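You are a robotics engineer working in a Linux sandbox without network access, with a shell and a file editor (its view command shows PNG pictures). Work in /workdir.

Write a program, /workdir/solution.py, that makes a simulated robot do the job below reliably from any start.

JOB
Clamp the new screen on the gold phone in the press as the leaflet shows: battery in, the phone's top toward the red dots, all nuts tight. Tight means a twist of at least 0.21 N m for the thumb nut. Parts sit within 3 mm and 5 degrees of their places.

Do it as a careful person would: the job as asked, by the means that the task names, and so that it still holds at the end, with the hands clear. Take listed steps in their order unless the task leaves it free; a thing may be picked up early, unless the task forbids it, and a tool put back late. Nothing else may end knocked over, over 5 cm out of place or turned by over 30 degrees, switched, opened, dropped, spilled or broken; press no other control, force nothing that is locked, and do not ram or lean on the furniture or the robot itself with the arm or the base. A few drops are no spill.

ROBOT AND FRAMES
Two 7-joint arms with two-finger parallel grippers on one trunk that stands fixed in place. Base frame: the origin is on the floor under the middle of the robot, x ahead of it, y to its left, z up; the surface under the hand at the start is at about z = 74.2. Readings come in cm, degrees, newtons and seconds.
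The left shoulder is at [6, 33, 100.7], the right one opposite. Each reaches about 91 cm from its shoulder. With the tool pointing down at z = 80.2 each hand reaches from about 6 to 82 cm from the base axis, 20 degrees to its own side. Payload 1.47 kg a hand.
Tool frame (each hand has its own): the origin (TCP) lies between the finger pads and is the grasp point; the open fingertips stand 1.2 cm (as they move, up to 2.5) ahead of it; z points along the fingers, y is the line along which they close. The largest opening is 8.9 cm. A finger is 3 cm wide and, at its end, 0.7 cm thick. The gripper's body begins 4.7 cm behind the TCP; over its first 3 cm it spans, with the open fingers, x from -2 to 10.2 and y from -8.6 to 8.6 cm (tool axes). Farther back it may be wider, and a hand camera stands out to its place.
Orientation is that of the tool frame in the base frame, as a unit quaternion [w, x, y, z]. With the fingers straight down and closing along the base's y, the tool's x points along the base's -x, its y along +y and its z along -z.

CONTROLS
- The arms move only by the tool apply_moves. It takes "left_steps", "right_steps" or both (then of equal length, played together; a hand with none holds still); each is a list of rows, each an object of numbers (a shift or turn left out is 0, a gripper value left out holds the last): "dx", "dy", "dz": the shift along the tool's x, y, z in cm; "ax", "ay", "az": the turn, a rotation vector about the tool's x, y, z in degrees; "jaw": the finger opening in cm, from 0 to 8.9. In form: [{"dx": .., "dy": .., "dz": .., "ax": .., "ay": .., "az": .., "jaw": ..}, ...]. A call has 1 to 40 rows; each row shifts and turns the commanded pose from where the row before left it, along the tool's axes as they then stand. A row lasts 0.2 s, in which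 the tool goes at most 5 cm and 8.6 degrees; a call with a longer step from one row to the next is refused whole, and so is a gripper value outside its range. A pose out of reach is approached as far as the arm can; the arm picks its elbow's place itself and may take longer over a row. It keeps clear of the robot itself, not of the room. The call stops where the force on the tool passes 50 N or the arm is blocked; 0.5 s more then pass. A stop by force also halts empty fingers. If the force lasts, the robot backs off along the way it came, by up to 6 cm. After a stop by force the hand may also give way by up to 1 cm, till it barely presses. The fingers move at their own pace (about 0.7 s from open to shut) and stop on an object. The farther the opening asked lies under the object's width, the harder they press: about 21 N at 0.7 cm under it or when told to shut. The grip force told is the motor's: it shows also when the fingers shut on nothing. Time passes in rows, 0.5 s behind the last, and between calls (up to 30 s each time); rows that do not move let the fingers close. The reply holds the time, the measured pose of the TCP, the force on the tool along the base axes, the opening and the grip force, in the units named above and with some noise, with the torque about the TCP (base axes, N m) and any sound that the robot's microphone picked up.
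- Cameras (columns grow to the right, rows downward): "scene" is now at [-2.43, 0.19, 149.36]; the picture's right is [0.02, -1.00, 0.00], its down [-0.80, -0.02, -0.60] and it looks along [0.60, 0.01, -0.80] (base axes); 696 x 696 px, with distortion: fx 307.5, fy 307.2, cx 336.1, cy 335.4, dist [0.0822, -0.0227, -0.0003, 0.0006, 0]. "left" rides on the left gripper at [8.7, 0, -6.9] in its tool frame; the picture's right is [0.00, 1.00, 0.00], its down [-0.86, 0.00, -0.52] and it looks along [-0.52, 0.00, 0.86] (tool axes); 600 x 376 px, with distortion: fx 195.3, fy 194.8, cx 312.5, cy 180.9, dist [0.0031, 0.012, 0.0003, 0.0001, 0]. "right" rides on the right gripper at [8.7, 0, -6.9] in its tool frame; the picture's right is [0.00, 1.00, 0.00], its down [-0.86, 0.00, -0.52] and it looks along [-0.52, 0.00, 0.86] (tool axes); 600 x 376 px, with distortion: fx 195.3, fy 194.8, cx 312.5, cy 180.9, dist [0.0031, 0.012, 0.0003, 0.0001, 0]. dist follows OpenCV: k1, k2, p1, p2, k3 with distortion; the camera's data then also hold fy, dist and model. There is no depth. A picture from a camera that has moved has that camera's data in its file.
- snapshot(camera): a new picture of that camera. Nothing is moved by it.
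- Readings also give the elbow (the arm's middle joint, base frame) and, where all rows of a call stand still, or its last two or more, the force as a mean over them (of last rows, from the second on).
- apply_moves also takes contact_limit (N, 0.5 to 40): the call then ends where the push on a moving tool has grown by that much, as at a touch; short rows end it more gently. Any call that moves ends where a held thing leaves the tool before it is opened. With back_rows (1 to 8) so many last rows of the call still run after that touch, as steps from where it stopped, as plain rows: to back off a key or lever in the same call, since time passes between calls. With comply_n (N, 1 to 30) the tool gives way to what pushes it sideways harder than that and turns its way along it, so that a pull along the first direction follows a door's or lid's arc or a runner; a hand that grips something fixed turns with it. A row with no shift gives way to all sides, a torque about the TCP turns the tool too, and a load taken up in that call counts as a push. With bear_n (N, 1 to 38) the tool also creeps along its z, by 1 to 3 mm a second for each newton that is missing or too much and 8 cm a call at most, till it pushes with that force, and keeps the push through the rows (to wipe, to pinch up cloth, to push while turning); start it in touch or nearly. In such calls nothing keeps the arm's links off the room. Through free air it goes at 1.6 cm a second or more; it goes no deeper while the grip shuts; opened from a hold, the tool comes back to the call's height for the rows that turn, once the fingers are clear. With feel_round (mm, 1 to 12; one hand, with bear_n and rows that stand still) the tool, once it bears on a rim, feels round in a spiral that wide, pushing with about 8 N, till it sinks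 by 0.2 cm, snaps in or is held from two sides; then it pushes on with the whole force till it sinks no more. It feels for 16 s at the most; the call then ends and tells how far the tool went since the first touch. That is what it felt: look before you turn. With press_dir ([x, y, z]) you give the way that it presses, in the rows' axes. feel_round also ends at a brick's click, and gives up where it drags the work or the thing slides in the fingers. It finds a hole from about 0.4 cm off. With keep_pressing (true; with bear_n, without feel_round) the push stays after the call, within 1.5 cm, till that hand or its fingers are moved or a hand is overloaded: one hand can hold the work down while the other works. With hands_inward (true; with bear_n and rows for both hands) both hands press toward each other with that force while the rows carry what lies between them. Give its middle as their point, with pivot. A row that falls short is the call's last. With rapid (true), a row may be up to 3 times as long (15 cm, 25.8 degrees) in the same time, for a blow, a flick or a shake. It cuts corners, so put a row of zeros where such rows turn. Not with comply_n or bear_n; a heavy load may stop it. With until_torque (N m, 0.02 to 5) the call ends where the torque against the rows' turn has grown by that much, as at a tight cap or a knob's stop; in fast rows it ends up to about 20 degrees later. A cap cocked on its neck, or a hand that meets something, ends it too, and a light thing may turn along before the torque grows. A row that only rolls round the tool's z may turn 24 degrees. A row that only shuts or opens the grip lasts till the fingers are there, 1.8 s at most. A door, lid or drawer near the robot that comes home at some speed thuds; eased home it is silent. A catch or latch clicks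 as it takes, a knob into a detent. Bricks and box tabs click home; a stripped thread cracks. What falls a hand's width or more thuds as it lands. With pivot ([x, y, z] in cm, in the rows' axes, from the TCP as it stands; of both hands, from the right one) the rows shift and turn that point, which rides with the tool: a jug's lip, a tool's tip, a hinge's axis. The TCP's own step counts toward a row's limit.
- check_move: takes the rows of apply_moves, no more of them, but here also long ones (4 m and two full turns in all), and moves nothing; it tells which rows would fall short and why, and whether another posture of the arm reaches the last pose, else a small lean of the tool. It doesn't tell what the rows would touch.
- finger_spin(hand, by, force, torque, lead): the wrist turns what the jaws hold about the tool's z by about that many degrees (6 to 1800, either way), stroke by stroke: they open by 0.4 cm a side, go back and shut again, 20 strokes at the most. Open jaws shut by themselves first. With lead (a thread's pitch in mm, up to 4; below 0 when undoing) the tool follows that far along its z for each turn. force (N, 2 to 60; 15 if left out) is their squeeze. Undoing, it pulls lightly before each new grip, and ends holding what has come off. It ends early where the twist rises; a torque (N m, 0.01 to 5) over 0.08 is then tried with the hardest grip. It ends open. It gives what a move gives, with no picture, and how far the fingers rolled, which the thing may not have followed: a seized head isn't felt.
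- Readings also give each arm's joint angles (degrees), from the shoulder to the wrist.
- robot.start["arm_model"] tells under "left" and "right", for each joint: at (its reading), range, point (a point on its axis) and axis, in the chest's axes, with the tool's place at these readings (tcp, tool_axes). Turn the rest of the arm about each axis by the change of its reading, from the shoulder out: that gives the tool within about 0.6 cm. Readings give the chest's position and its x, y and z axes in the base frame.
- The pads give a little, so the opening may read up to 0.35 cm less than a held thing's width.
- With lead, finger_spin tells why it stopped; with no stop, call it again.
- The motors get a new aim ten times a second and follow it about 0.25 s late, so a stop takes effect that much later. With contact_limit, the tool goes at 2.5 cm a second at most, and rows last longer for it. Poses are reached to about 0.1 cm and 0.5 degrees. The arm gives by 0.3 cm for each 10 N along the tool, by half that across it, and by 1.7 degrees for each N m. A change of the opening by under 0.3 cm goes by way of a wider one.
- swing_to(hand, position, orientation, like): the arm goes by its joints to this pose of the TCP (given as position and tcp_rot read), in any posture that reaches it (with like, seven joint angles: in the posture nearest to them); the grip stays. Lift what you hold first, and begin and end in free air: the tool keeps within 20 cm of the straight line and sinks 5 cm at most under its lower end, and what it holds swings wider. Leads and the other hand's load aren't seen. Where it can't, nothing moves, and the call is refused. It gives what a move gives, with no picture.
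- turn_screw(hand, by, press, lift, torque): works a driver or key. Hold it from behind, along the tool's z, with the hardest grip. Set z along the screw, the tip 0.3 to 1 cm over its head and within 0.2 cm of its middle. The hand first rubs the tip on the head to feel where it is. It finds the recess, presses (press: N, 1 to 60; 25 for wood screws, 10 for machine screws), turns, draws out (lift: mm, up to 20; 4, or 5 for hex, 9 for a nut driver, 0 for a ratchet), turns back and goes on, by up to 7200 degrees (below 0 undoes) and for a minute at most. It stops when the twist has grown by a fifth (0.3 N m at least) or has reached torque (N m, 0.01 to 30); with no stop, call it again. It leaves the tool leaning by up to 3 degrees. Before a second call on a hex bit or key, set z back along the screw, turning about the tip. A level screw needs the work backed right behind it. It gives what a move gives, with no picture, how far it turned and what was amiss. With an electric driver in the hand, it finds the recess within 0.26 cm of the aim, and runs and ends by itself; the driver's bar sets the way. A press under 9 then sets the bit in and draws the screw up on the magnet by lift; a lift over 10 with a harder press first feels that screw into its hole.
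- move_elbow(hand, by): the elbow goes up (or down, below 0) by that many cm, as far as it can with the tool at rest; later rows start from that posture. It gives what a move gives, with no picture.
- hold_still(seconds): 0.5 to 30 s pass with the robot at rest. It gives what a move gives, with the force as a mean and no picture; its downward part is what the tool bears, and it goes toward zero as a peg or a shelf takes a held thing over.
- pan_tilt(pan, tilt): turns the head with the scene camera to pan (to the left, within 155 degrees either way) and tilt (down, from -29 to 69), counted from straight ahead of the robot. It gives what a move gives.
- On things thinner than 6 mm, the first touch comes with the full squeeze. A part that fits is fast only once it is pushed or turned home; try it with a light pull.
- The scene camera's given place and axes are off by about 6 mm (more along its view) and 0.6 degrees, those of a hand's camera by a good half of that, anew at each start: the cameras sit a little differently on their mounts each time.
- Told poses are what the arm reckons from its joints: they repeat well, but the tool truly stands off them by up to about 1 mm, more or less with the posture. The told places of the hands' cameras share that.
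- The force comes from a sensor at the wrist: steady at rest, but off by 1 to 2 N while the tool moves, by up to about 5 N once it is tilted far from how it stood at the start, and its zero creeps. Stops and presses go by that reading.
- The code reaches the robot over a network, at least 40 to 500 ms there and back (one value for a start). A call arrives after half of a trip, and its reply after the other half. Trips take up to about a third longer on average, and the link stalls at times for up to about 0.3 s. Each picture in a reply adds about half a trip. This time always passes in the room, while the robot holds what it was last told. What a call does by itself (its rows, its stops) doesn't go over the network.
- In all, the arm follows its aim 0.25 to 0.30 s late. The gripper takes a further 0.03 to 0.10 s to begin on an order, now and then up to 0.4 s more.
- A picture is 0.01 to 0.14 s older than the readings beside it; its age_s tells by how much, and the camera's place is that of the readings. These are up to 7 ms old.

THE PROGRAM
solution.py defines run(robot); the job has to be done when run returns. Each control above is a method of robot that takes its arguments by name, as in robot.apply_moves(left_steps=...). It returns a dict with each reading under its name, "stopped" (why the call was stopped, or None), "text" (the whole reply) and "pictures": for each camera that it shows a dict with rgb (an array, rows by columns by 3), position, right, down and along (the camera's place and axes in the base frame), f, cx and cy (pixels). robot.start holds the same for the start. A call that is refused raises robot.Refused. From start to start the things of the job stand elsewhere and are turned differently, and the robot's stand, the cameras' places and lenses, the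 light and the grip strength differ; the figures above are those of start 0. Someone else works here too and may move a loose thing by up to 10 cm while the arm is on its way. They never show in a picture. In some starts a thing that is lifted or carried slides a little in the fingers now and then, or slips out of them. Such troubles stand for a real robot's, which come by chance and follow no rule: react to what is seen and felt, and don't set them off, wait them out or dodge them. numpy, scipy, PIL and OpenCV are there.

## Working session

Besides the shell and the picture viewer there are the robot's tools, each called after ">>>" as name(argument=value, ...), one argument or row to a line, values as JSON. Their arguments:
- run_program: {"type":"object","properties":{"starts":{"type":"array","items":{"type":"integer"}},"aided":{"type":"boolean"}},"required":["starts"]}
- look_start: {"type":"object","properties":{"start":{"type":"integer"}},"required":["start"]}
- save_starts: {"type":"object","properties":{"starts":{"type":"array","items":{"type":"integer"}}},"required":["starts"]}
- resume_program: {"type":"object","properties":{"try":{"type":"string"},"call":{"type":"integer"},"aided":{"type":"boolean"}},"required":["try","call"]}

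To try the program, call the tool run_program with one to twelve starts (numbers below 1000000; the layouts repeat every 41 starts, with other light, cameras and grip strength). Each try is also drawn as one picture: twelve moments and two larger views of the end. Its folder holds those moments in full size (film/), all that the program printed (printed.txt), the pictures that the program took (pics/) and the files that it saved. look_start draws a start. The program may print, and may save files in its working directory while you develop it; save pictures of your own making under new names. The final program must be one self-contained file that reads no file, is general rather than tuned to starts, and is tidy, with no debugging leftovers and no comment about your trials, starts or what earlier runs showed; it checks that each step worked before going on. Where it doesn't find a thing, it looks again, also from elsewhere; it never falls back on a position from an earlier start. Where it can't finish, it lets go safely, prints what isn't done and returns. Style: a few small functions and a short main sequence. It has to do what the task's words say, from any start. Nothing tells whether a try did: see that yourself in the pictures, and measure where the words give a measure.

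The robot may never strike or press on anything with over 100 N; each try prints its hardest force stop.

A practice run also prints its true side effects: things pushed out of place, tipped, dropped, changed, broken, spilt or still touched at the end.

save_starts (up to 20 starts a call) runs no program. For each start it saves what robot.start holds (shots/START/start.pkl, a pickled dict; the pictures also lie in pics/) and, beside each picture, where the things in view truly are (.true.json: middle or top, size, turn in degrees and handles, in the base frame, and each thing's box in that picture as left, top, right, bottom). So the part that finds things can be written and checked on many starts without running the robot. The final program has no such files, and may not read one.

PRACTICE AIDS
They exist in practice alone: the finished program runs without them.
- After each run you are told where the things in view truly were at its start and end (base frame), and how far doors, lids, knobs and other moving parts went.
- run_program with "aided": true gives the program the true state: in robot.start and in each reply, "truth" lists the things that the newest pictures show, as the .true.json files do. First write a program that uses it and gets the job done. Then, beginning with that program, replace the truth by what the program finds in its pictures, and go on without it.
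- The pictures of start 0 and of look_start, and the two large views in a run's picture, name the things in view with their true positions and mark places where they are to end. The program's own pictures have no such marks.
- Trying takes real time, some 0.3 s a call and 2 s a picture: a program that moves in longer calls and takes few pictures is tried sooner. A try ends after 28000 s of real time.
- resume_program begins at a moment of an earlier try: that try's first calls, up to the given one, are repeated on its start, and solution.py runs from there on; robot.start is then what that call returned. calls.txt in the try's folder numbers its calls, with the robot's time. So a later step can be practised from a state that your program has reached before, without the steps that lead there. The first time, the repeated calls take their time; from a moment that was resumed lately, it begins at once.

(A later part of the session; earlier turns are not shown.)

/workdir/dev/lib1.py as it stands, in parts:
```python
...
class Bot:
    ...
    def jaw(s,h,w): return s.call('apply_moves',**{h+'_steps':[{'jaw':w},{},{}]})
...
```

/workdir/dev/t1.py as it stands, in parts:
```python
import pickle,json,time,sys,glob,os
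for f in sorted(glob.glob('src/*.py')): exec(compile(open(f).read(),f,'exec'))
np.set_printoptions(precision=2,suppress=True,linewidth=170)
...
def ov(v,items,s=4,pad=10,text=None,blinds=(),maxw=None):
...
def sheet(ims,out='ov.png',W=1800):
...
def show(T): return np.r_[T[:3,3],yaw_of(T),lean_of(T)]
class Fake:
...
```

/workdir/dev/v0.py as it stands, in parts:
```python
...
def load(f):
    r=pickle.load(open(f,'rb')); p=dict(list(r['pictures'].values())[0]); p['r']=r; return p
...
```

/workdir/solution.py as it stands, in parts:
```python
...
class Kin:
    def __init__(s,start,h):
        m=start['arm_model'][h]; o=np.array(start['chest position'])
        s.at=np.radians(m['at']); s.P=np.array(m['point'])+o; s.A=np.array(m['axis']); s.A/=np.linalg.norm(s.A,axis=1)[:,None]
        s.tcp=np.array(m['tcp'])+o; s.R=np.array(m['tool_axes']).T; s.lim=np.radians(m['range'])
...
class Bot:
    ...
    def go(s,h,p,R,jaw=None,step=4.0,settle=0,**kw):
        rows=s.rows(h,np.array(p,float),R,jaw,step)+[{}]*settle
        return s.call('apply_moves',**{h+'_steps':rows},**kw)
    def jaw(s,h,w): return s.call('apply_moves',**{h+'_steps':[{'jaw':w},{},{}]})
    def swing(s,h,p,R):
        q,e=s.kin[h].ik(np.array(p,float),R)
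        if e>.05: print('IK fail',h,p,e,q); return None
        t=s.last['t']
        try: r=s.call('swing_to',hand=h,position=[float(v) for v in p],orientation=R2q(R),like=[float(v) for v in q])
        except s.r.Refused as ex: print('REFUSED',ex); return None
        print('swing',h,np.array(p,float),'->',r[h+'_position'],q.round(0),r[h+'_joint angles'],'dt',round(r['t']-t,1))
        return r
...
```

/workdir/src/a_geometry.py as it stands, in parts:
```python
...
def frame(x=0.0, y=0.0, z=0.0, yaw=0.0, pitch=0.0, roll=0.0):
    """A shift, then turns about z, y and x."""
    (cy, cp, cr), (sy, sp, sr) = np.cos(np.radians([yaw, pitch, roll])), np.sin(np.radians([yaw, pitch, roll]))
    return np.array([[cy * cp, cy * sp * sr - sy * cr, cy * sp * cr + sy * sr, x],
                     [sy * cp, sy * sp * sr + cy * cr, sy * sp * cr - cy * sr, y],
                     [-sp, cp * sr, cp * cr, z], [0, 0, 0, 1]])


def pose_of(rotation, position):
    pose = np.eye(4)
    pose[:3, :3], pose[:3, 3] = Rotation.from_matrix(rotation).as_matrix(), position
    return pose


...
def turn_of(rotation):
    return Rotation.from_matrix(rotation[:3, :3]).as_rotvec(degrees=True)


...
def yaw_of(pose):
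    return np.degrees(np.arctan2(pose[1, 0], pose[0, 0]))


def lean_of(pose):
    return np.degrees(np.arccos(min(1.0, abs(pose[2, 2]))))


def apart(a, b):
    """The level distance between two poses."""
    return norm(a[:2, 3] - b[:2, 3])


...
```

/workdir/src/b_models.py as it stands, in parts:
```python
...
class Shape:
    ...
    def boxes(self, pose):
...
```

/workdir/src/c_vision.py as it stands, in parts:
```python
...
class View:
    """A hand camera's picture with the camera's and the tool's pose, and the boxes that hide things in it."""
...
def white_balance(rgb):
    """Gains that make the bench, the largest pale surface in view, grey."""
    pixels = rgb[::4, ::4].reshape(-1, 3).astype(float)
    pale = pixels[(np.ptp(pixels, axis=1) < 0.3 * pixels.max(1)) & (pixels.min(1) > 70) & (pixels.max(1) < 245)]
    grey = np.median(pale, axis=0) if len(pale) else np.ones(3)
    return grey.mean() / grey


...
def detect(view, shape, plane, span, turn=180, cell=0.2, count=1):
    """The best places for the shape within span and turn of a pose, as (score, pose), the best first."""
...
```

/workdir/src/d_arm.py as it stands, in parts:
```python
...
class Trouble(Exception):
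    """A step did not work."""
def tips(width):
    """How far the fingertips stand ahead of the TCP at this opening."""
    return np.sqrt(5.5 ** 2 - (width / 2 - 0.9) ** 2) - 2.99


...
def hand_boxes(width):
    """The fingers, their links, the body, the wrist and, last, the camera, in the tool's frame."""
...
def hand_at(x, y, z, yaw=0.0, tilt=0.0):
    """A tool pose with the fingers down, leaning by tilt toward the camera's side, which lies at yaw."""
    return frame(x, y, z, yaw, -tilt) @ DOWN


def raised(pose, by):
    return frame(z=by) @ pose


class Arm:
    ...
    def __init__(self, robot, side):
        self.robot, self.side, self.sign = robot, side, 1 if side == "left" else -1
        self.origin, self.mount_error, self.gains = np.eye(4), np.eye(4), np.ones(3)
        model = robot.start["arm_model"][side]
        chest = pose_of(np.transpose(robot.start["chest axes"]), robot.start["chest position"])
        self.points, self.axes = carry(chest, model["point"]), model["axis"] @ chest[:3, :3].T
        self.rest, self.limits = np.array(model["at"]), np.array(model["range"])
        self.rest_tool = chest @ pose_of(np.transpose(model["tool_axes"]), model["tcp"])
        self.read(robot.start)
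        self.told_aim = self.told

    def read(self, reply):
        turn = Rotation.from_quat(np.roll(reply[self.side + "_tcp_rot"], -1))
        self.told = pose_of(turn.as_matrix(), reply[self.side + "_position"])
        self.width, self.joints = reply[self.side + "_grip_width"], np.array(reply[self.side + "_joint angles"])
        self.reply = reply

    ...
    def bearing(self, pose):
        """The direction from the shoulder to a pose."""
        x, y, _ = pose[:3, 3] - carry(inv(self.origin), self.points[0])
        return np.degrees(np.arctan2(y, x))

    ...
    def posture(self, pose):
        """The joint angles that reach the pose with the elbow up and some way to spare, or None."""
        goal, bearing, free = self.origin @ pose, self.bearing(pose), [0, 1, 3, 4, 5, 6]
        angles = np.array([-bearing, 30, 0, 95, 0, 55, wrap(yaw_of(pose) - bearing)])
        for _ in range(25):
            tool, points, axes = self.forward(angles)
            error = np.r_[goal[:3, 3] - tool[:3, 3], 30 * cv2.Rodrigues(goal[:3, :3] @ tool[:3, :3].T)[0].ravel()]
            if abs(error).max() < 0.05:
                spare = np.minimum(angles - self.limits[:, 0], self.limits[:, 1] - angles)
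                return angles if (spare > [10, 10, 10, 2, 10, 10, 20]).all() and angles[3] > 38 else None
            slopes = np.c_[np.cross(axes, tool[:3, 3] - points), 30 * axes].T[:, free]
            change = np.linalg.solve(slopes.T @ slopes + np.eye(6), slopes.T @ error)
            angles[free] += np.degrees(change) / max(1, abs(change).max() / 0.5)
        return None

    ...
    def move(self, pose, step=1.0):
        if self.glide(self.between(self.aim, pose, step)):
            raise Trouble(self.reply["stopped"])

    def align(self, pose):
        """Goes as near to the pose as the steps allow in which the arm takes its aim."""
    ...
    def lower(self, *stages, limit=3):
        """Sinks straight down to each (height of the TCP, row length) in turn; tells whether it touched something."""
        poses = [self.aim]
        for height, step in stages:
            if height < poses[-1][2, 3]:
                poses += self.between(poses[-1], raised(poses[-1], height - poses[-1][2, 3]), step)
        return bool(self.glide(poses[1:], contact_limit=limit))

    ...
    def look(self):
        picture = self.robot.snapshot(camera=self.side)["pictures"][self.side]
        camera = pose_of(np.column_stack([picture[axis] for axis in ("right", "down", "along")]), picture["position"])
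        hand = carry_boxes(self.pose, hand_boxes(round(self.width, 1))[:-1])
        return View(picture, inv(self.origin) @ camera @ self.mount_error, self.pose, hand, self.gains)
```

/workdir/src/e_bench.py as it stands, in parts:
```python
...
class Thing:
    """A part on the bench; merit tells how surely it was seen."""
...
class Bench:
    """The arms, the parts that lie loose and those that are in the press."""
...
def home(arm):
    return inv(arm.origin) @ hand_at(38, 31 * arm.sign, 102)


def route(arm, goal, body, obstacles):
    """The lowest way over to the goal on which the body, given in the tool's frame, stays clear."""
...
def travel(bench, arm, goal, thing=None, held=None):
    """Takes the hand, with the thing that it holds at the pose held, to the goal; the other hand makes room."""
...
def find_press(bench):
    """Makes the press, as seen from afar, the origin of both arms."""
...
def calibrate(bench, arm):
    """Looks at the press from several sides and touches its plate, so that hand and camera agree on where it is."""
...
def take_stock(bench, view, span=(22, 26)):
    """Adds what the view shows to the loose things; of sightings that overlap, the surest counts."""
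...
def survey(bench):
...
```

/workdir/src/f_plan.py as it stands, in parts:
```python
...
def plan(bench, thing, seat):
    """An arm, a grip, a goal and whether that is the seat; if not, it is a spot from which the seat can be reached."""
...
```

```bash
cd /workdir && cat > src/g_steps.py <<'E'
# ---------------------------------------------------------------- taking and placing

SEARCH = [(0, 0), (0, 0), (0.1, 0), (-0.1, 0), (0, 0.1), (0, -0.1), (0.1, 0.1), (-0.1, -0.1), (0.1, -0.1), (-0.1, 0.1)]


def level(pose):
    return frame(*pose[:3, 3], yaw_of(pose))


def find_again(bench, views, thing, span):
    """Corrects the thing's pose by close views; raises if it no longer lies about there."""
    blinds, best = bench.boxes(thing), (thing.pose, 0.0)
    for _, guess in detect(views[-1], thing.shape, level(thing.pose), (span, span), 9, 0.1):
        best = fit(views, thing.shape, guess, (0.4, 0.4, 0.2, 3, 0.5, 0.5), blinds)
    if best[1] < 0.5:
        bench.loose.remove(thing)
        take_stock(bench, views[0], (14, 16))
        raise Trouble(f"the {thing.shape.name} is not where it was seen")
    thing.pose = best[0]


def take(bench, arm, thing, grip):
    """Grips the thing and lifts it a little; gives its pose in the tool's frame."""
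    def over(height):
        return raised(level(thing.pose) @ grip.pose, height)

    arm.jaw(min(OPEN, grip.width + 3.5))
    travel(bench, arm, over(HOVER))
    views = [arm.look()]
    find_again(bench, views, thing, 1.5)
    arm.move(over(HOVER))
    arm.jaw(grip.opening)
    if arm.lower((over(grip.depth + 0.5)[2, 3], 0.5), limit=5):
        raise Trouble(f"something is in the way to the {thing.shape.name}")
    find_again(bench, views + [arm.look()], thing, 0.6)
    arm.align(over(grip.depth + 0.4))
    if arm.lower((over(0)[2, 3], 0.2)):
        arm.move(raised(arm.aim, 0.1 + tips(grip.width) - tips(grip.opening)))
    held = inv(arm.pose) @ level(thing.pose)
    arm.jaw(grip.width - 0.8)
    if not -0.5 < arm.width - grip.width < 0.25:
        raise Trouble(f"the fingers did not get the {thing.shape.name}")
    arm.move(raised(arm.aim, 2), 0.5)
    return held


def in_hand(view, thing, held, grip):
    """The held thing's pose in the tool's frame, as the view shows it."""
    pose, quality = fit([view], thing.shape, view.tool @ held, (0.3, 0.05, 0.05, 0.3, 1, 0.3), yaw=grip.yaw)
    if quality < 0.5:
        raise Trouble(f"the {thing.shape.name} has moved in the fingers")
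    return inv(view.tool) @ pose


def press_in(bench, view, blinds=()):
    """Where the view shows the press: the arm's reckoning differs a little from posture to posture."""
    blinds = [*blinds, *PRESS_PARTS[2:], *(b for thing in bench.placed for b in thing.boxes)]
    pose, quality = fit([view], PRESS, np.eye(4), (0.1, 0.1, 0.05, 0.2, 0.01, 0.01), blinds, reaches=(3, 2, 1.5))
    return pose


def let_go(arm, grip):
    arm.jaw(grip.width + 0.8)
    arm.move(raised(arm.aim, 1 + grip.depth), 0.7)


def insert(bench, arm, thing, held, grip, seat, entry):
    """Lowers the held thing into its guides, which begin entry above its seat, feeling round if it rests on them."""
    travel(bench, arm, raised(seat, entry + 0.5) @ inv(held), thing, held)
    for offset in SEARCH:
        view = arm.look()
        held = in_hand(view, thing, held, grip)
        goal = press_in(bench, view, thing.shape.boxes(view.tool @ held)) @ frame(*offset) @ seat @ inv(held)
        arm.align(raised(goal, entry + 0.4))
        z, start = goal[2, 3], arm.aim
        touched = arm.lower((z + entry - 0.3, 0.1), (z + 0.4, 0.4), (z - 0.1, 0.1))
        if not touched or arm.pose[2, 3] - z < min(0.4, entry - 0.15):
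            return
        arm.move(raised(arm.aim, start[2, 3] - arm.aim[2, 3]))
    raise Trouble(f"the {thing.shape.name} does not go in")


def put_down(bench, arm, thing, held, grip, spot):
    goal = spot @ inv(held)
    travel(bench, arm, raised(goal, 1.5), thing, held)
    arm.lower((goal[2, 3] + 0.5, 0.4), (goal[2, 3] - 0.6, 0.15))
    thing.pose = level(arm.pose @ held)
    let_go(arm, grip)


def check_seat(bench, arm, thing, seat):
    """Looks whether the thing sits on its seat."""
    arm.move(raised(arm.aim, 3), 2.5)
    arm.jaw(OPEN)
    view = arm.look()
    press = press_in(bench, view, thing.shape.boxes(seat))
    pose, quality = fit([view], thing.shape, press @ seat, (0.3, 0.3, 0.15, 2, 1, 1), PRESS_PARTS[2:])
    thing.pose = inv(press) @ pose
    off = inv(seat) @ thing.pose
    if quality < 0.4 or norm(off[:3, 3]) > 0.3 or norm(turn_of(off)) > 4:
        raise Trouble(f"the {thing.shape.name} does not sit right")


def install(bench, shape, seat, entry):
    """Brings a loose thing of this shape to its seat."""
    for _ in range(3):
        if not any(thing.shape is shape for thing in bench.loose):
            survey(bench)
        thing = min((thing for thing in bench.loose if thing.shape is shape), key=lambda thing: apart(thing.pose, seat))
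        arm, grip, goal, direct = plan(bench, thing, seat)
        held = take(bench, arm, thing, grip)
        if not direct:
            put_down(bench, arm, thing, held, grip, goal)
            continue
        insert(bench, arm, thing, held, grip, goal, entry)
        let_go(arm, grip)
        check_seat(bench, arm, thing, goal)
        bench.loose.remove(thing)
        bench.placed.append(thing)
        return
    raise Trouble(f"the {shape.name} is not in place")


def steps():
    """The leaflet's steps as (shape, seat, height of the top of its guides)."""
    for side in (1, -1):
        yield STOP, frame(7.45 * side, 0, STOP_TOP, 90 * side), PIN_TOP
    yield PAD, frame(z=0.5), STOP_TOP
    yield PHONE, frame(z=1.1), STOP_TOP
    yield BATTERY, frame(-0.48, -0.89, 1.25), 1.1
    for shape, top in ((SCREEN, 1.4), (PAD, 1.9), (PLATE, 2.9)):
        yield shape, frame(z=top), STOP_TOP
    for side in (1, -1):
        yield BAR, frame(3.8 * side, 0, 4.1, 90), STUD_TOP
    for x, y in STUDS:
        yield BUFFER, frame(x, y, 5.1), STUD_TOP


def run(robot):
    bench = Bench(robot)
    find_press(bench)
    for arm in bench.arms:
        calibrate(bench, arm)
    survey(bench)
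    for shape, seat, guides in steps():
        install(bench, shape, seat, guides - seat[2, 3] + shape.height)
E
cat > dev/t3.py <<'E'
exec(open('dev/t1.py').read())
NAMES={'end stop':STOP,'silicone pad':PAD,'open phone':PHONE,'flat battery pack':BATTERY,'new screen':SCREEN,'press plate':PLATE,'clamp bar':BAR,'rubber buffer':BUFFER,'thumb nut':NUT}
def layout(i):
    r=Fake(i); p=r.start['pictures']['scene']
    cam=pose_of(np.column_stack([p[a] for a in ('right','down','along')]),p['position'])
    v=View(p,cam,None,[],white_balance(p['rgb']))
    P=detect(v,PRESS,frame(60,5,75.4),(12,18),20,.3)[0][1]; P=frame(*P[:3,3])
    b=Bench(r)
    for a in b.arms: a.origin=P
    seen=[]
    for cam in ('scene','left','right'):
      for t in json.load(open(f'shots/{i}/pics/000_{cam}.true.json'))['things']:
        if t['name'] not in NAMES or t['centre'] in seen: continue
        seen.append(t['centre'])
        sh=NAMES[t['name']]; T=inv(P)@frame(*t['centre'],t['yaw']+(90 if sh in FLATS else 0))@frame(z=sh.height/2)
        if sh is STOP: T=T@frame(y=-.62)
        b.loose.append(Thing(sh,T))
    return b
if __name__=='__main__':
  for i in map(int,sys.argv[1:]):
    b=layout(i); out=[]; t0=time.time()
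    for shape,seat,g in list(steps())+[(NUT,frame(x,y,7.6),6.1) for x,y in STUDS]:
        c=[t for t in b.loose if t.shape is shape]
        if not c: continue
        th=min(c,key=lambda t:apart(t.pose,seat)); s=shape.name.split()[-1][:3]+':'
        try:
            for k in range(3):
                arm,grip,goal,direct=plan(b,th,seat); s+=f"{arm.side[0]}{grip.tilt}"+('' if grip.opening-grip.width>1 else 'n')+('' if direct else '>')
                A=level(th.pose)@grip.pose
                arm.told_aim=arm.origin@home(arm); route(arm,raised(A,HOVER),hand_boxes(grip.opening),b.boxes())
                arm.told_aim=arm.origin@raised(A,2); held=inv(grip.pose)
                route(arm,raised(goal@grip.pose,g-seat[2,3]+shape.height+.5 if direct else 1.5),hand_boxes(grip.width)+shape.boxes(held),b.boxes(th))
                th.pose=goal
                if direct: break
        except Trouble as e: s+=' !!'+str(e)+str(show(th.pose))
        b.loose.remove(th); th.pose=seat; b.placed.append(th); out.append(s)
    print(i,b.left.origin[:2,3],round(time.time()-t0),' '.join(out),flush=True)
E
python dev/t3.py 0 1 2 3 4 5 6 7 8 9 > /tmp/a.txt 2>&1 & python dev/t3.py 10 11 12 13 14 15 16 17 18 19 > /tmp/b.txt 2>&1; wait; cat /tmp/a.txt /tmp/b.txt
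```

```text
0 [57.6  5. ] 3 sto:l0 sto:r0>l0 pad:l0 pho:l0 bat:l0 scr:l0 pad:l0 pla:l0 bar:r0 bar:r0 buf:r0 buf:l0 buf:r0 buf:r0 nut:l8>r0 nut:r16>r0
1 [58.5 -0.4] 4 sto:r0>l0 sto:r0 pad:l0 pho:l0 bat:l0 scr:l0 pad:l0 pla:l0 bar:r0 bar:r0 buf:l0 buf:r0 buf:r0 buf:r-20>r0 nut:r8>r0 nut:l0
2 [62.1  0.5] 5 sto:l0 !!no free way for the left hand[ -16.3     2.86    0.85 -126.      0.  ] sto:l0 pad:l0 pho:l0 bat:l0 scr:l0 pad:l0 pla:l0 bar: !!no grip reaches the clamp bar[ 12.7 -10.   -0.  -80.    0. ] bar:r0 buf:r8 buf:r0 buf:r0 buf:r0 nut:r0>l0 nut:r0
3 [60.3 -4.6] 3 sto:l8 sto:r0 pad:l0 pho:l0 bat:l0 scr:l0 pad:l0 pla:l0 bar:r0 bar:r0 !!no free way for the right hand[ 17.3 -41.9  -0.   -6.    0. ] buf:r0 buf:r0 buf:r0 buf:r16 nut:r0 nut:r-10>r0
4 [59.1  5.3] 3 sto:l0 sto:r0 pad:l0 pho:l0 bat:l0 scr:l0 pad:l0 pla:l0 bar:r0 bar:l0 buf:r8 buf:r0 buf:r0 buf:r0 nut:r8>l0 nut:r0
5 [62.7 -0.1] 4 sto:r8 sto:r0 pad:l0 pho:l0 bat:l0 scr:l0 pad:l0 pla:l0 bar:r0 bar:r0 buf:l0 buf:r16 buf:r24>r0 buf:r0 nut:l0 nut:r0
6 [59.4 15.8] 4 sto:l0 sto:r8n pad:l0 pho:l0 bat:l0 scr:l0 pad:l0 pla:l0 bar:l0 bar:r0 buf:l0 buf:r0 buf:l0 buf:l0 nut:l0 nut:r0
7 [58.8 -0.4] 1 sto:r0 sto:r0 pad:l0 pho:l0 bat:l0 scr:l0 pad:l0 pla:l0 bar:r0 bar:r0 buf:r0 buf:l0 buf:r0 buf:r0 nut:r0 nut:r0
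8 [63.   4.7] 5 sto:l0 sto:r0 pad:l0 pho:l0 bat:l0 scr:l0 pad:l0 pla:l0 bar:l0 bar:r8 buf:l0 buf:r0 buf:r0 buf:r0 nut:r0>l0 nut:r16>r0
9 [58.8  3.2] 3 sto:r0>l0 sto:r32>r0 pad:l0 pho:l0 bat:l0 scr:l0 pad:l0 pla:l0 bar:r24>r0 bar:r0 buf:l0 buf:l0 buf:r8 buf:r0 nut:r0 nut:r0
10 [60.  10.1] 6 sto:l0 sto:r-10>l0 pad:l0 pho:l0 bat:l0 scr:l0 pad:l0 pla:l0 bar:l0 bar:l0 buf:l0 buf:r0 buf:r0 buf:r0 nut:r0>l0 nut:r0
11 [58.8  2.9] 2 sto:l0 sto:r0 pad:l0 pho:l0 bat:l0 scr:l0 pad:l0 pla:l0 bar:r0 bar:r24>r0 buf:r0 buf:r0 buf:r0 buf:r0 nut:r0 nut:r0
12 [57.6  9.2] 6 sto:l0 sto:r0 pad:l0 pho:l0 bat:l0 scr:l0 pad:l0 pla:l0 bar:r0 bar:r8 buf:l0 buf:l0 buf:r0 buf:r32n>r0 nut:l0 nut:r0
13 [57.6 -0.1] 2 sto:l0 sto:r0 pad:l0 pho:l0 bat:l0 scr:l0 pad:l0 pla:l0 bar:r0 bar:r16 buf:r8 buf:r0 buf:r0 buf:r0 nut:r0 nut:r0
14 [57.3  4.7] 4 sto:l0 sto:l0 pad:l0 pho:l0 bat:l0 scr:l0 pad:l0 pla:l0 bar:l0 bar:r0 buf: !!no grip reaches the rubber buffer[-10.4  -2.1  -0.2 109.    0. ] buf:r16 buf:r0 buf:r0 nut:r0 nut:r8>r0
15 [61.5  9.8] 4 sto:l0 sto:r24>l0 pad:l0 pho:l0 bat:l0 scr:l0 pad:l0 pla:l0 bar:l0 bar:r0 buf:l8 buf:r0 buf:l0 buf:r0 nut:r16>l0 nut:r0
16 [62.7  4.7] 3 sto:l0 sto:l0 pad:l0 pho:l0 bat:l0 scr:l0 pad:l0 pla:l0 bar:l0 bar:r0 buf:l8 buf:r0 buf:r0 buf:r8 nut:r8>l0 nut:r0
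17 [59.1  5.3] 3 sto:l0 sto:l8 pad:l0 pho:l0 bat:l0 scr:l0 pad:l0 pla:l0 bar:r0 bar:r8 buf:l0 buf:r0 buf:r0 buf:r8 nut:r8>l0 nut:r0
18 [58.5  5.3] 3 sto:l0 sto:r0 pad:l0 pho:l0 bat:l0 scr:l0 pad:l0 pla:l0 bar:r0 bar:r0 buf:r8 buf:r0 buf:l-10 buf:r0 nut:l0 nut:r-10>r0
19 [58.2  3.2] 7 sto:r0 sto:r0 pad:l0 pho:l0 bat:l0 scr:l0 pad:l0 pla:l0 bar:r0 bar:r0 buf:r0 buf:r0 buf: !!no grip reaches the rubber buffer[ 28.4 -25.   -0.4 163.    0. ] buf:r0 nut: !!no grip reaches the thumb nut[  7.2   -7.6    0.25 122.     0.  ] nut:r0
```

```bash
cd /workdir && ls src && cat > dev/hooks.py <<'E'


# ======================================================== DEVELOPMENT HOOKS (never in the final build)
import pickle, base64, time, sys, traceback
np.set_printoptions(precision=2, suppress=True, linewidth=170)
LOG = dict(views={}, fits=[], states=[], calls=[]); CALLS = [0]; BENCH = [None]
def show(T): return np.r_[T[:3, 3], yaw_of(T), lean_of(T)]
def pack(bench):
    return dict(arms=[(a.origin, a.mount_error, a.gains) for a in bench.arms],
                loose=[(t.shape.name, t.pose, t.merit) for t in bench.loose],
                placed=[(t.shape.name, t.pose, t.merit) for t in bench.placed])
def unpack(bench, s):
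    by = {sh.name: sh for sh in NEEDED}
    for a, (o, m, g) in zip(bench.arms, s['arms']): a.origin, a.mount_error, a.gains = o, m, g
    bench.loose = [Thing(by[n], p, m) for n, p, m in s['loose']]
    bench.placed = [Thing(by[n], p, m) for n, p, m in s['placed']]
_call = Arm.call
def call(self, control, **kw):
    r = _call(self, control, **kw); CALLS[0] += 1
    f = [fr.name for fr in traceback.extract_stack()[:-1] if fr.name not in ('call', 'play', 'glide', 'run', 'wrapped', '_run')][-3:]
    rep = self.reply; s = self.side
    line = (f"#{CALLS[0]} t{rep['t']:.0f} {s[0]} {control if control != 'apply_moves' else ''}{'/'.join(f)} {show(self.pose)} w{self.width} g{rep[s + '_grasp_force']}"
            f" F{rep[s + '_force']} T{rep[s + '_wrist_torque']}" + (f" STOP {r}" if r else ''))
    LOG['calls'].append((CALLS[0], line, rep['text'], self.pose, self.joints))
    if r or control not in ('apply_moves', 'swing_to') or 'bear_n' in kw: print('   ', line)
    if control not in ('apply_moves', 'swing_to') or 'bear_n' in kw: print('      ', rep['text'][:400].replace('\n', ' | '))
    return r
Arm.call = call
_look = Arm.look
def look(self):
    v = _look(self); CALLS[0] += 1; v.n = CALLS[0]
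    LOG['views'][v.n] = dict(side=self.side, picture={k: x for k, x in v.picture.items() if k != 'rgb'}, camera=v.camera, tool=v.tool,
                             blinds=v.blinds, gains=self.gains, width=self.width, who=sys._getframe(1).f_code.co_name)
    return v
Arm.look = look
_fit = fit
def fit(views, shape, guess, spread, blinds=(), *a, **kw):
    pose, q = _fit(views, shape, guess, spread, blinds, *a, **kw); who = sys._getframe(1).f_code.co_name
    if who != 'spot':
        LOG['fits'].append(dict(who=who, views=[v.n for v in views], shape=shape.name, guess=guess, pose=pose, q=q, blinds=np.array(blinds, np.float32)))
        d = inv(guess) @ pose
        print(f"    fit {who} {[v.n for v in views]} {shape.name} q{q:.2f} {show(pose)[:4]} d{d[:3, 3]} {turn_of(d).round(1)}")
    return pose, q
def traced(name, after=None):
    f = globals()[name]
    def wrapped(*a, **kw):
        try: r = f(*a, **kw)
        except Trouble as e:
            print(f'  !! {name}: {e}'); raise
        if after: after(r, *a)
        return r
    globals()[name] = wrapped
def stock(r, bench, *a):
    for t in sorted(bench.loose, key=lambda t: t.shape.name): print('    stock', t.shape.name, show(t.pose)[:4], round(t.merit, 2))
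traced('survey', stock)
traced('calibrate', lambda r, b, a: print('  calibrated', a.side, show(a.origin), a.mount_error[:3, 3], turn_of(a.mount_error), a.gains))
traced('plan', lambda r, b, t, *a: print('  plan', t.shape.name, show(t.pose)[:4], r[0].side, 'yaw', r[1].yaw, 'tilt', r[1].tilt, 'open', r[1].opening, '->', show(r[2])[:4], r[3]))
traced('take', lambda r, b, a, *x: print('  took', a.width, r[:3, 3]))
traced('insert', lambda r, b, a, t, *x: print('  inserted', show(a.pose)))
_install = install
def install(bench, shape, *a):
    if len(bench.placed) > SKIP[0]:
        SKIP[0] += 1; return
    SKIP[0] += 1
    if len(bench.placed) >= UNTIL: return
    LOG['states'].append((CALLS[0], pack(bench))); pickle.dump(LOG, open('log.pkl', 'wb'))
    print(f"== step {len(bench.placed)} {shape.name} call {CALLS[0]} t {bench.left.reply['t']:.0f}/{bench.right.reply['t']:.0f} real {time.time() - T0[0]:.0f}")
    return _install(bench, shape, *a)
SKIP = [0]; T0 = [0]
_Bench = Bench
def Bench(robot):
    if RESUME: robot.start.update({k: v for k, v in RESUME['start'].items() if k not in robot.start})
    LOG['start'] = {k: robot.start[k] for k in ('arm_model', 'chest axes', 'chest position')}
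    b = BENCH[0] = _Bench(robot)
    if RESUME: unpack(b, RESUME['state']); CALLS[0] = RESUME['call']
    return b
_run = run
def run(robot):
    global find_press, calibrate, survey
    T0[0] = time.time(); SKIP[0] = 0; CALLS[0] = 0
    for k in ('fits', 'states', 'calls'): LOG[k] = []
    LOG['views'] = {}
    if RESUME:
        find_press = calibrate = lambda *a: None
        real = survey
        def survey(bench):
            global survey
            survey = real
    try:
        _run(robot)
        if EXTRA: exec(EXTRA, dict(globals(), robot=robot, bench=BENCH[0]))
    finally:
        LOG['states'].append((CALLS[0], pack(BENCH[0]))); pickle.dump(LOG, open('log.pkl', 'wb'))
        print('end call', CALLS[0], 'real', round(time.time() - T0[0]))
E
cat > build.py <<'E'
"""build.py [final] [resume RUN STEP] [until N] [extra FILE]"""
import sys,glob,pickle,base64
a=sys.argv[1:]
s=''.join(open(f).read().rstrip('\n')+'\n\n\n' for f in sorted(glob.glob('src/*.py'))).rstrip('\n')+'\n'
if 'final' not in a:
    r='None'
    if 'resume' in a:
        d=glob.glob(f"runs/{int(a[a.index('resume')+1]):03d}_*")[0]; L=pickle.load(open(d+'/log.pkl','rb')); k=int(a[a.index('resume')+2])
        c,st=[x for x in L['states'] if len(x[1]['placed'])==k][0]
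        r=f"pickle.loads(base64.b64decode({base64.b64encode(pickle.dumps(dict(call=c,state=st,start=L['start'])))!r}))"
        print('resume',d,'call',c)
    s+=open('dev/hooks.py').read()+f"RESUME = {r}\nUNTIL = {a[a.index('until')+1] if 'until' in a else 99}\n"
    s+=f"EXTRA = {open(a[a.index('extra')+1]).read()!r}\n" if 'extra' in a else "EXTRA = None\n"
open('solution.py','w').write(s); compile(s,'solution.py','exec'); print(len(s.splitlines()),'lines')
E
mv build.py dev/build.py && python dev/build.py until 5
cat > dev/r.py <<'E'
"""helpers on a run's log"""
exec(open('dev/t1.py').read())
BY={sh.name:sh for sh in [*NEEDED,PRESS]}
class Run:
    def __init__(s,n):
        s.d=glob.glob(f'runs/{int(n):03d}_*')[0]; s.L=pickle.load(open(s.d+'/log.pkl','rb')); s.fits=s.L['fits']
        s.files=sorted((f for f in glob.glob(s.d+'/pics/*.png') if not os.path.basename(f).startswith('000_')),key=lambda f:int(os.path.basename(f).split('_')[0]))
        s.files=dict(zip(sorted(s.L['views']),s.files[-len(s.L['views']):]))
    def view(s,n):
        m=s.L['views'][n]; p=dict(m['picture'],rgb=cv2.imread(s.files[n])[...,::-1].copy())
        v=View(p,m['camera'],m['tool'],m['blinds'],m['gains']); v.n=n; return v
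    def calls(s,a,b):
        for c in s.L['calls']:
            if a<=c[0]<=b: print(c[1])
if __name__=='__main__' and len(sys.argv)>2 and sys.argv[0].endswith('/r.py'):
    R=Run(sys.argv[1]); what=sys.argv[2]; a=sys.argv[3:]
    if what=='calls': R.calls(int(a[0]),int(a[1]))
    if what=='pics':
        ims=[]
        for n in a:
            im=R.view(int(n)).picture['rgb'][...,::-1].copy(); cv2.putText(im,n,(4,368),0,.5,(255,0,255)); ims.append(im)
        if len(ims)<=2: ims=[cv2.resize(i,None,fx=1.5*(3-len(ims)),fy=1.5*(3-len(ims)),interpolation=cv2.INTER_CUBIC) for i in ims]
        sheet(ims)
    if what=='fits':
        lo,hi=int(a[0]),int(a[1]); who=a[2].split(',') if len(a)>2 else None; size=int(a[3]) if len(a)>3 else 360
        sheet([ov(R.view(f['views'][-1]),[(BY[f['shape']],f['pose'])],maxw=size,text=f"{f['views'][-1]} {f['who']} {f['q']:.2f}",blinds=list(f['blinds']))
               for f in R.fits if lo<=f['views'][-1]<=hi and (not who or f['who'] in who)])
E
```

```text
a_geometry.py
b_models.py
c_vision.py
d_arm.py
e_bench.py
f_plan.py
g_steps.py
1016 lines
```

>>> run_program(
  starts=[0],
)

```text
start 0: the program crashed; ended at 62 s after 30 calls; force stops 0; side effects: none; picture: runs/009_start0/film.png
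truly, at the start (base frame, cm): end stop middle [44.5, -17.6, 75.3], turned 128.0 degrees; end stop middle [61.4, -27.8, 75.3], turned 56.0 degrees; silicone pad middle [52.6, 19.8, 75.7], turned -88.0 degrees; silicone pad middle [68.6, 20.5, 75.7], turned -88.0 degrees; open phone middle [52.3, 28.8, 75.8], turned -88.0 degrees; flat battery pack middle [51.9, 37.8, 75.7], turned -88.0 degrees; new screen middle [68.2, 29.5, 75.6], turned -88.0 degrees; press plate middle [67.9, 38.4, 76.0], turned -88.0 degrees; clamp bar middle [51.1, -9.4, 74.8], turned -177.0 degrees; clamp bar middle [62.8, -14.1, 74.8], turned -83.0 degrees; rubber buffer middle [42.5, -26.8, 74.5], turned -136.0 degrees; rubber buffer middle [39.5, 3.3, 74.5], turned -31.0 degrees; rubber buffer middle [49.2, -3.0, 74.7], turned 153.0 degrees; rubber buffer middle [54.6, -23.3, 74.7], turned 118.0 degrees; thumb nut middle [81.6, -24.0, 74.7], turned 103.0 degrees; thumb nut middle [74.4, 4.6, 74.9], turned 148.0 degrees
truly, at the end (base frame, cm): end stop middle [44.5, -17.6, 75.3], turned 128.0 degrees; end stop middle [61.4, -27.8, 75.3], turned 56.0 degrees; silicone pad middle [52.6, 19.8, 75.7], turned -88.0 degrees; silicone pad middle [68.6, 20.5, 75.7], turned -88.0 degrees; open phone middle [52.3, 28.8, 75.8], turned -88.0 degrees; flat battery pack middle [51.9, 37.8, 75.7], turned -88.0 degrees; new screen middle [68.2, 29.5, 75.6], turned -88.0 degrees; press plate middle [67.9, 38.4, 76.0], turned -88.0 degrees; clamp bar middle [51.1, -9.4, 74.8], turned -177.0 degrees; clamp bar middle [62.8, -14.1, 74.8], turned -83.0 degrees; rubber buffer middle [42.5, -26.8, 74.5], turned -136.0 degrees; rubber buffer middle [39.5, 3.3, 74.5], turned -31.0 degrees; rubber buffer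 middle [49.2, -3.0, 74.7], turned 153.0 degrees; rubber buffer middle [54.6, -23.3, 74.7], turned 118.0 degrees; thumb nut middle [81.6, -24.0, 74.7], turned 103.0 degrees; thumb nut middle [74.4, 4.6, 74.9], turned 148.0 degrees
    fit find_press [6] press q0.95 [58.21  4.14 76.28  0.41] d[-0.19  0.14  0.88] [-0.   0.   0.4]
    fit calibrate [8] press q0.94 [-0.21 -0.02 -0.08 -0.01] d[ 0.04 -0.07 -0.08] [-0.2  0.1 -0. ]
    fit calibrate [10] press q0.89 [-0.67  0.46 -0.25  0.14] d[ 0.18 -0.04 -0.25] [0.1 0.  0.1]
    fit calibrate [12] press q0.94 [-0.35 -0.07 -0.24  0.12] d[ 0.05  0.03 -0.24] [-0.1  0.1  0.1]
    fit calibrate [14] press q0.90 [ 0.3   0.16 -0.2   0.11] d[-0.05 -0.04 -0.2 ] [-0.3 -0.1  0.1]
    fit calibrate [16] press q0.91 [ 0.28  0.8  -0.18  0.1 ] d[ 0.08 -0.15 -0.18] [-0.1 -0.1  0.1]
    #19 t39 l <module>/calibrate/lower [-7.16  4.48  2.13 -0.19  0.11] w0.0 g15.2 F[0.0, 0.1, -0.1] T[-0.02, -0.01, 0.0] STOP stopped in row 15 (left hand): the force on the tool changed by as much as was asked; the commanded pose now lies on the row's line, as far along as the tool got
  calibrated left [58.05  4.57 75.41  0.31  0.  ] [-0.26  0.    0.76] [-0.04 -0.27  0.08] [0.95 0.98 1.09]
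    fit calibrate [24] press q0.92 [-0.15  0.71 -0.68 -0.28] d[ 0.1   0.06 -0.68] [-0.1  0.1 -0.3]
    fit calibrate [26] press q0.91 [-0.14  0.22 -0.87 -0.31] d[ 0.41  0.47 -0.87] [ 0.3 -0.1 -0.3]
    fit calibrate [28] press q0.93 [-0.    0.53 -0.9  -0.29] d[ 0.1   0.18 -0.9 ] [ 0.1  0.2 -0.3]
    fit calibrate [30] press q0.93 [-0.33  0.8  -0.88 -0.33] d[ 0.37 -0.   -0.88] [-0.1  0.1 -0.3]
  !! calibrate: no free way for the right hand
end call 30 real 65
Traceback (most recent call last):
  File "solution.py", line 1009, in run
    _run(robot)
    ~~~~^^^^^^^
  File "solution.py", line 916, in run
    calibrate(bench, arm)
    ~~~~~~~~~^^^^^^^^^^^^
  File "solution.py", line 966, in wrapped
    try: r = f(*a, **kw)
             ~^^^^^^^^^^
  File "solution.py", line 633, in calibrate
    travel(bench, arm, hand_at(x, y, z, bearing + turn, tilt))
    ~~~~~~^^^^^^^^^^^^^^^^^^^^^^^^^^^^^^^^^^^^^^^^^^^^^^^^^^^^
  File "solution.py", line 582, in travel
    if arm.glide(route(arm, goal, body, bench.boxes(thing))):
                 ~~~~~^^^^^^^^^^^^^^^^^^^^^^^^^^^^^^^^^^^^^
  File "solution.py", line 573, in route
    raise Trouble(f"no free way for the {arm.side} hand")
<run_path>.Trouble: no free way for the right hand
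```

```bash
cd /workdir && wc -l src/*; cat > dev/t2.py <<'E'
exec(open('dev/r.py').read())
R=Run(9); a=Arm(Fake(),'right'); a.origin=R.L['states'][-1][1]['arms'][1][0]
print(a.axes, a.rest)
for c in R.L['calls'][-6:]: print(c[1],c[4])
b=a.bearing(np.eye(4))
for t in (-110,-40,0,40,80,110): print(t,a.posture(hand_at(-4,-3,14,b+t)))
E
python dev/t2.py; tail -20 src/b_models.py
```

```text
  103 src/a_geometry.py
  120 src/b_models.py
  131 src/c_vision.py
  168 src/d_arm.py
  160 src/e_bench.py
   90 src/f_plan.py
  146 src/g_steps.py
  918 total
[[ 0.    0.    1.  ]
 [-0.99  0.12  0.  ]
 [-0.04 -0.34  0.94]
 [-0.57  0.78  0.26]
 [ 0.77  0.62 -0.16]
 [-0.63  0.78  0.  ]
 [ 0.    0.   -1.  ]] [  83.07  -20.22  -48.79  113.46  -15.27   80.45 -141.44]
#21 t42 l <module>/calibrate/jaw [-7.12  4.52 11.42 -0.19  0.11] w8.88 g0.0 F[-0.1, -0.5, -0.3] T[0.07, 0.0, -0.01] [ 42.3  14.5 -15.  116.4   4.9  49.8  24.7]
#22 t46 l calibrate/travel/travel [-19.97  26.62  26.5   -0.19   0.32] w8.88 g0.0 F[-0.1, -0.3, 0.2] T[0.05, -0.01, 0.0] [ 31.3 -34.2 -22.1 136.8 -12.5  75.5  15.9]
#23 t50 r <module>/calibrate/travel [-4.14 -2.79 23.98 35.21 19.84] w8.88 g0.0 F[0.1, 0.4, -0.1] T[-0.05, 0.01, -0.02] [ 18.4   8.5  17.9 107.9  -3.2  44.1   1.9]
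#25 t55 r <module>/calibrate/travel [ -4.16  -2.79  14.07 -74.82   0.26] w8.88 g0.1 F[0.2, 0.1, -0.5] T[-0.02, 0.02, 0.0] [ 32.1  26.3   4.2  92.5  -2.3  61.2 111.5]
#27 t58 r <module>/calibrate/travel [-4.19 -2.76 14.06 -4.65  0.26] w8.88 g0.1 F[0.4, 0.3, -0.1] T[-0.04, 0.05, -0.01] [23.2 27.  15.1 92.3 -7.5 61.6 44.5]
#29 t62 r <module>/calibrate/travel [-4.14 -2.83 14.09 75.37  0.23] w8.88 g0.0 F[0.4, 0.1, -0.6] T[-0.02, 0.06, 0.0] [ 13.1  28.8  27.6  92.3 -14.6  62.3 -31.2]
-110 [ 35.26  26.29   0.    92.48   0.    61.22 109.84]
-40 [35.27 26.3   0.   92.46  0.   61.24 39.85]
0 [35.27 26.22  0.   92.58  0.   61.19 -0.15]
40 [ 35.27  26.21   0.    92.59   0.    61.18 -40.15]
80 None
110 None
BUFFER = Shape("rubber buffer", (1.92, 1.92, 1.0), 0, ring(0.96, 0.46, 1.0))
NUT = Shape("thumb nut", (2.76, 2.76, 1.5), 0, ring(1.385, 0.41, 1.5))
FLATS = (PAD, PHONE, BATTERY, SCREEN, PLATE)
NEEDED = {STOP: 2, PAD: 2, PHONE: 1, BATTERY: 1, SCREEN: 1, PLATE: 1, BAR: 2, BUFFER: 4, NUT: 4}


def furniture():
    """What stands round the press and must not be touched, then the press's own parts."""
    leaflets = [box((0, 10), span, (0, 30.3), frame(20.4, 0, TABLE, pitch=28.8)) for span in ((-22.5, 19.6), (-100, -54))]
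    rack = [box((-11, 10.5), (-53.5, -44), (TABLE, 2.2)), box((-8.5, 8.5), (-52, -45.2), (TABLE, 14.2))]
    dock = [box((-12, 16), (-110, -56), (TABLE, 3))]
    walls = [box((41, 60), (-110, 70), (TABLE, 80)), box((-70, 60), (55, 70), (TABLE, 80))]
    plate = [box((-9.27, 9.27), (-6.48, 6.48), (MAT, -0.3)), box((-1, 1), (-8.7, 8.7), (MAT, -0.5))]
    posts = [box((-r, r), (-r, r), (0, top), frame(x, y))
             for places, r, top in ((STUDS, 0.72, 2.8), (STUDS, 0.38, STUD_TOP), (PINS, 0.3, PIN_TOP)) for x, y in places]
    return leaflets + rack + dock + walls, plate + posts


ROOM, PRESS_PARTS = furniture()
```

```bash
cd /workdir && sed -i 's/angles = np.array(\[-bearing, 30, 0, 95, 0, 55, wrap(yaw_of(pose) - bearing)\])/angles = np.array([-self.sign * bearing, 30, 0, 95, 0, 55, self.sign * wrap(yaw_of(pose) - bearing)])/' src/d_arm.py && sed -i "s/rep\['text'\], self.pose, self.joints))/rep['text'], self.pose, self.joints, rep[s + '_elbow'], s))/" dev/hooks.py && python dev/t2.py | tail -6 && python dev/build.py until 5
```

```text
-110 [ 35.26  26.31   0.    92.45   0.    61.24 109.85]
-40 [35.27 26.3   0.   92.46  0.   61.23 39.85]
0 [35.27 26.29  0.   92.48  0.   61.23 -0.15]
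40 [ 35.27  26.28   0.    92.49   0.    61.22 -40.15]
80 [ 35.26  26.28   0.    92.49   0.    61.22 -80.16]
110 [  35.26   26.28    0.     92.49    0.     61.22 -110.16]
1016 lines
```

>>> run_program(
  starts=[0],
)

```text
start 0: the program crashed; ended at 271 s after 148 calls; force stops 0; side effects: none; picture: runs/010_start0/film.png
truly, at the start (base frame, cm): end stop middle [44.5, -17.6, 75.3], turned 128.0 degrees; end stop middle [61.4, -27.8, 75.3], turned 56.0 degrees; silicone pad middle [52.6, 19.8, 75.7], turned -88.0 degrees; silicone pad middle [68.6, 20.5, 75.7], turned -88.0 degrees; open phone middle [52.3, 28.8, 75.8], turned -88.0 degrees; flat battery pack middle [51.9, 37.8, 75.7], turned -88.0 degrees; new screen middle [68.2, 29.5, 75.6], turned -88.0 degrees; press plate middle [67.9, 38.4, 76.0], turned -88.0 degrees; clamp bar middle [51.1, -9.4, 74.8], turned -177.0 degrees; clamp bar middle [62.8, -14.1, 74.8], turned -83.0 degrees; rubber buffer middle [42.5, -26.8, 74.5], turned -136.0 degrees; rubber buffer middle [39.5, 3.3, 74.5], turned -31.0 degrees; rubber buffer middle [49.2, -3.0, 74.7], turned 153.0 degrees; rubber buffer middle [54.6, -23.3, 74.7], turned 118.0 degrees; thumb nut middle [81.6, -24.0, 74.7], turned 103.0 degrees; thumb nut middle [74.4, 4.6, 74.9], turned 148.0 degrees
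truly, at the end (base frame, cm): end stop middle [64.9, 4.6, 76.5], turned -90.0 degrees; end stop middle [51.1, 4.6, 76.5], turned 90.0 degrees; silicone pad middle [58.0, 4.5, 75.6], turned -90.0 degrees; silicone pad middle [68.6, 20.5, 75.7], turned -88.0 degrees; open phone middle [58.1, 4.5, 76.2], turned -90.0 degrees; flat battery pack middle [51.9, 37.0, 75.7], turned -89.0 degrees; new screen middle [68.2, 29.5, 75.6], turned -88.0 degrees; press plate middle [67.9, 38.4, 76.0], turned -88.0 degrees; clamp bar middle [51.1, -9.4, 74.8], turned -177.0 degrees; clamp bar middle [62.8, -14.1, 74.8], turned -83.0 degrees; rubber buffer middle [42.5, -26.8, 74.5], turned -136.0 degrees; rubber buffer middle [39.5, 3.3, 74.5], turned -31.0 degrees; rubber buffer middle [49.2, -3.0, 74.7], turned 153.0 degrees; rubber buffer middle [54.6, -23.3, 74.7], turned 118.0 degrees; thumb nut middle [81.6, -24.0, 74.7], turned 103.0 degrees; thumb nut middle [74.4, 4.6, 74.9], turned 148.0 degrees
    #131 t248 l install/insert/lower [ 0.1   0.01  2.75 -0.32  0.11] w5.8 g19.8 F[0.1, -0.4, 0.0] T[0.05, 0.04, 0.02] STOP stopped in row 15 (left hand): the force on the tool changed by as much as was asked; the commanded pose now lies on the row's line, as far along as the tool got
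  inserted [ 0.1   0.01  2.75 -0.32  0.11]
    fit press_in [136] press q0.88 [ 0.01 -0.    0.01 -0.03] d[ 0.01 -0.    0.01] [-0.  0. -0.]
    fit check_seat [136] phone q0.76 [ 0.13  0.    1.14 -0.03] d[0.12 0.   0.04] [-0.1  0.3  0. ]
== step 4 battery call 136 t 253/190 real 289
  plan battery [-6.12 33.28  0.49  2.39] left yaw 0 tilt 0 open 4.95 -> [-0.48 -0.89  1.25  0.  ] True
    fit find_again [139] battery q0.98 [-6.08 33.3   0.48  2.26] d[ 0.05  0.11 -0.01] [-0.  -0.5 -0.1]
    fit find_again [139, 143] battery q0.99 [-6.08 33.29  0.52  2.25] d[ 0.2  -0.01  0.03] [-0.1 -0.4 -0. ]
  took 3.4 [ 0.01 -0.03  2.21]
    #148 t271 l install/insert/travel [-6.14 33.28  4.8   2.2   0.26] w2.76 g0.1 F[0.1, -1.0, 0.5] T[0.14, 0.01, 0.0] STOP stopped in row 1 (left hand): the held thing left the tool; the commanded pose is now the measured one
  !! insert: stopped in row 1 (left hand): the held thing left the tool; the commanded pose is now the measured one
end call 148 real 307
Traceback (most recent call last):
  File "solution.py", line 1009, in run
    _run(robot)
    ~~~~^^^^^^^
  File "solution.py", line 919, in run
    install(bench, shape, seat, guides - seat[2, 3] + shape.height)
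    ~~~~~~~^^^^^^^^^^^^^^^^^^^^^^^^^^^^^^^^^^^^^^^^^^^^^^^^^^^^^^^^
  File "solution.py", line 987, in install
    return _install(bench, shape, *a)
  File "solution.py", line 888, in install
    insert(bench, arm, thing, held, grip, goal, entry)
    ~~~~~~^^^^^^^^^^^^^^^^^^^^^^^^^^^^^^^^^^^^^^^^^^^^
  File "solution.py", line 966, in wrapped
    try: r = f(*a, **kw)
             ~^^^^^^^^^^
  File "solution.py", line 842, in insert
    travel(bench, arm, raised(seat, entry + 0.5) @ inv(held), thing, held)
    ~~~~~~^^^^^^^^^^^^^^^^^^^^^^^^^^^^^^^^^^^^^^^^^^^^^^^^^^^^^^^^^^^^^^^^
  File "solution.py", line 583, in travel
    raise Trouble(arm.reply["stopped"])
<run_path>.Trouble: stopped in row 1 (left hand): the held thing left the tool; the commanded pose is now the measured one
```

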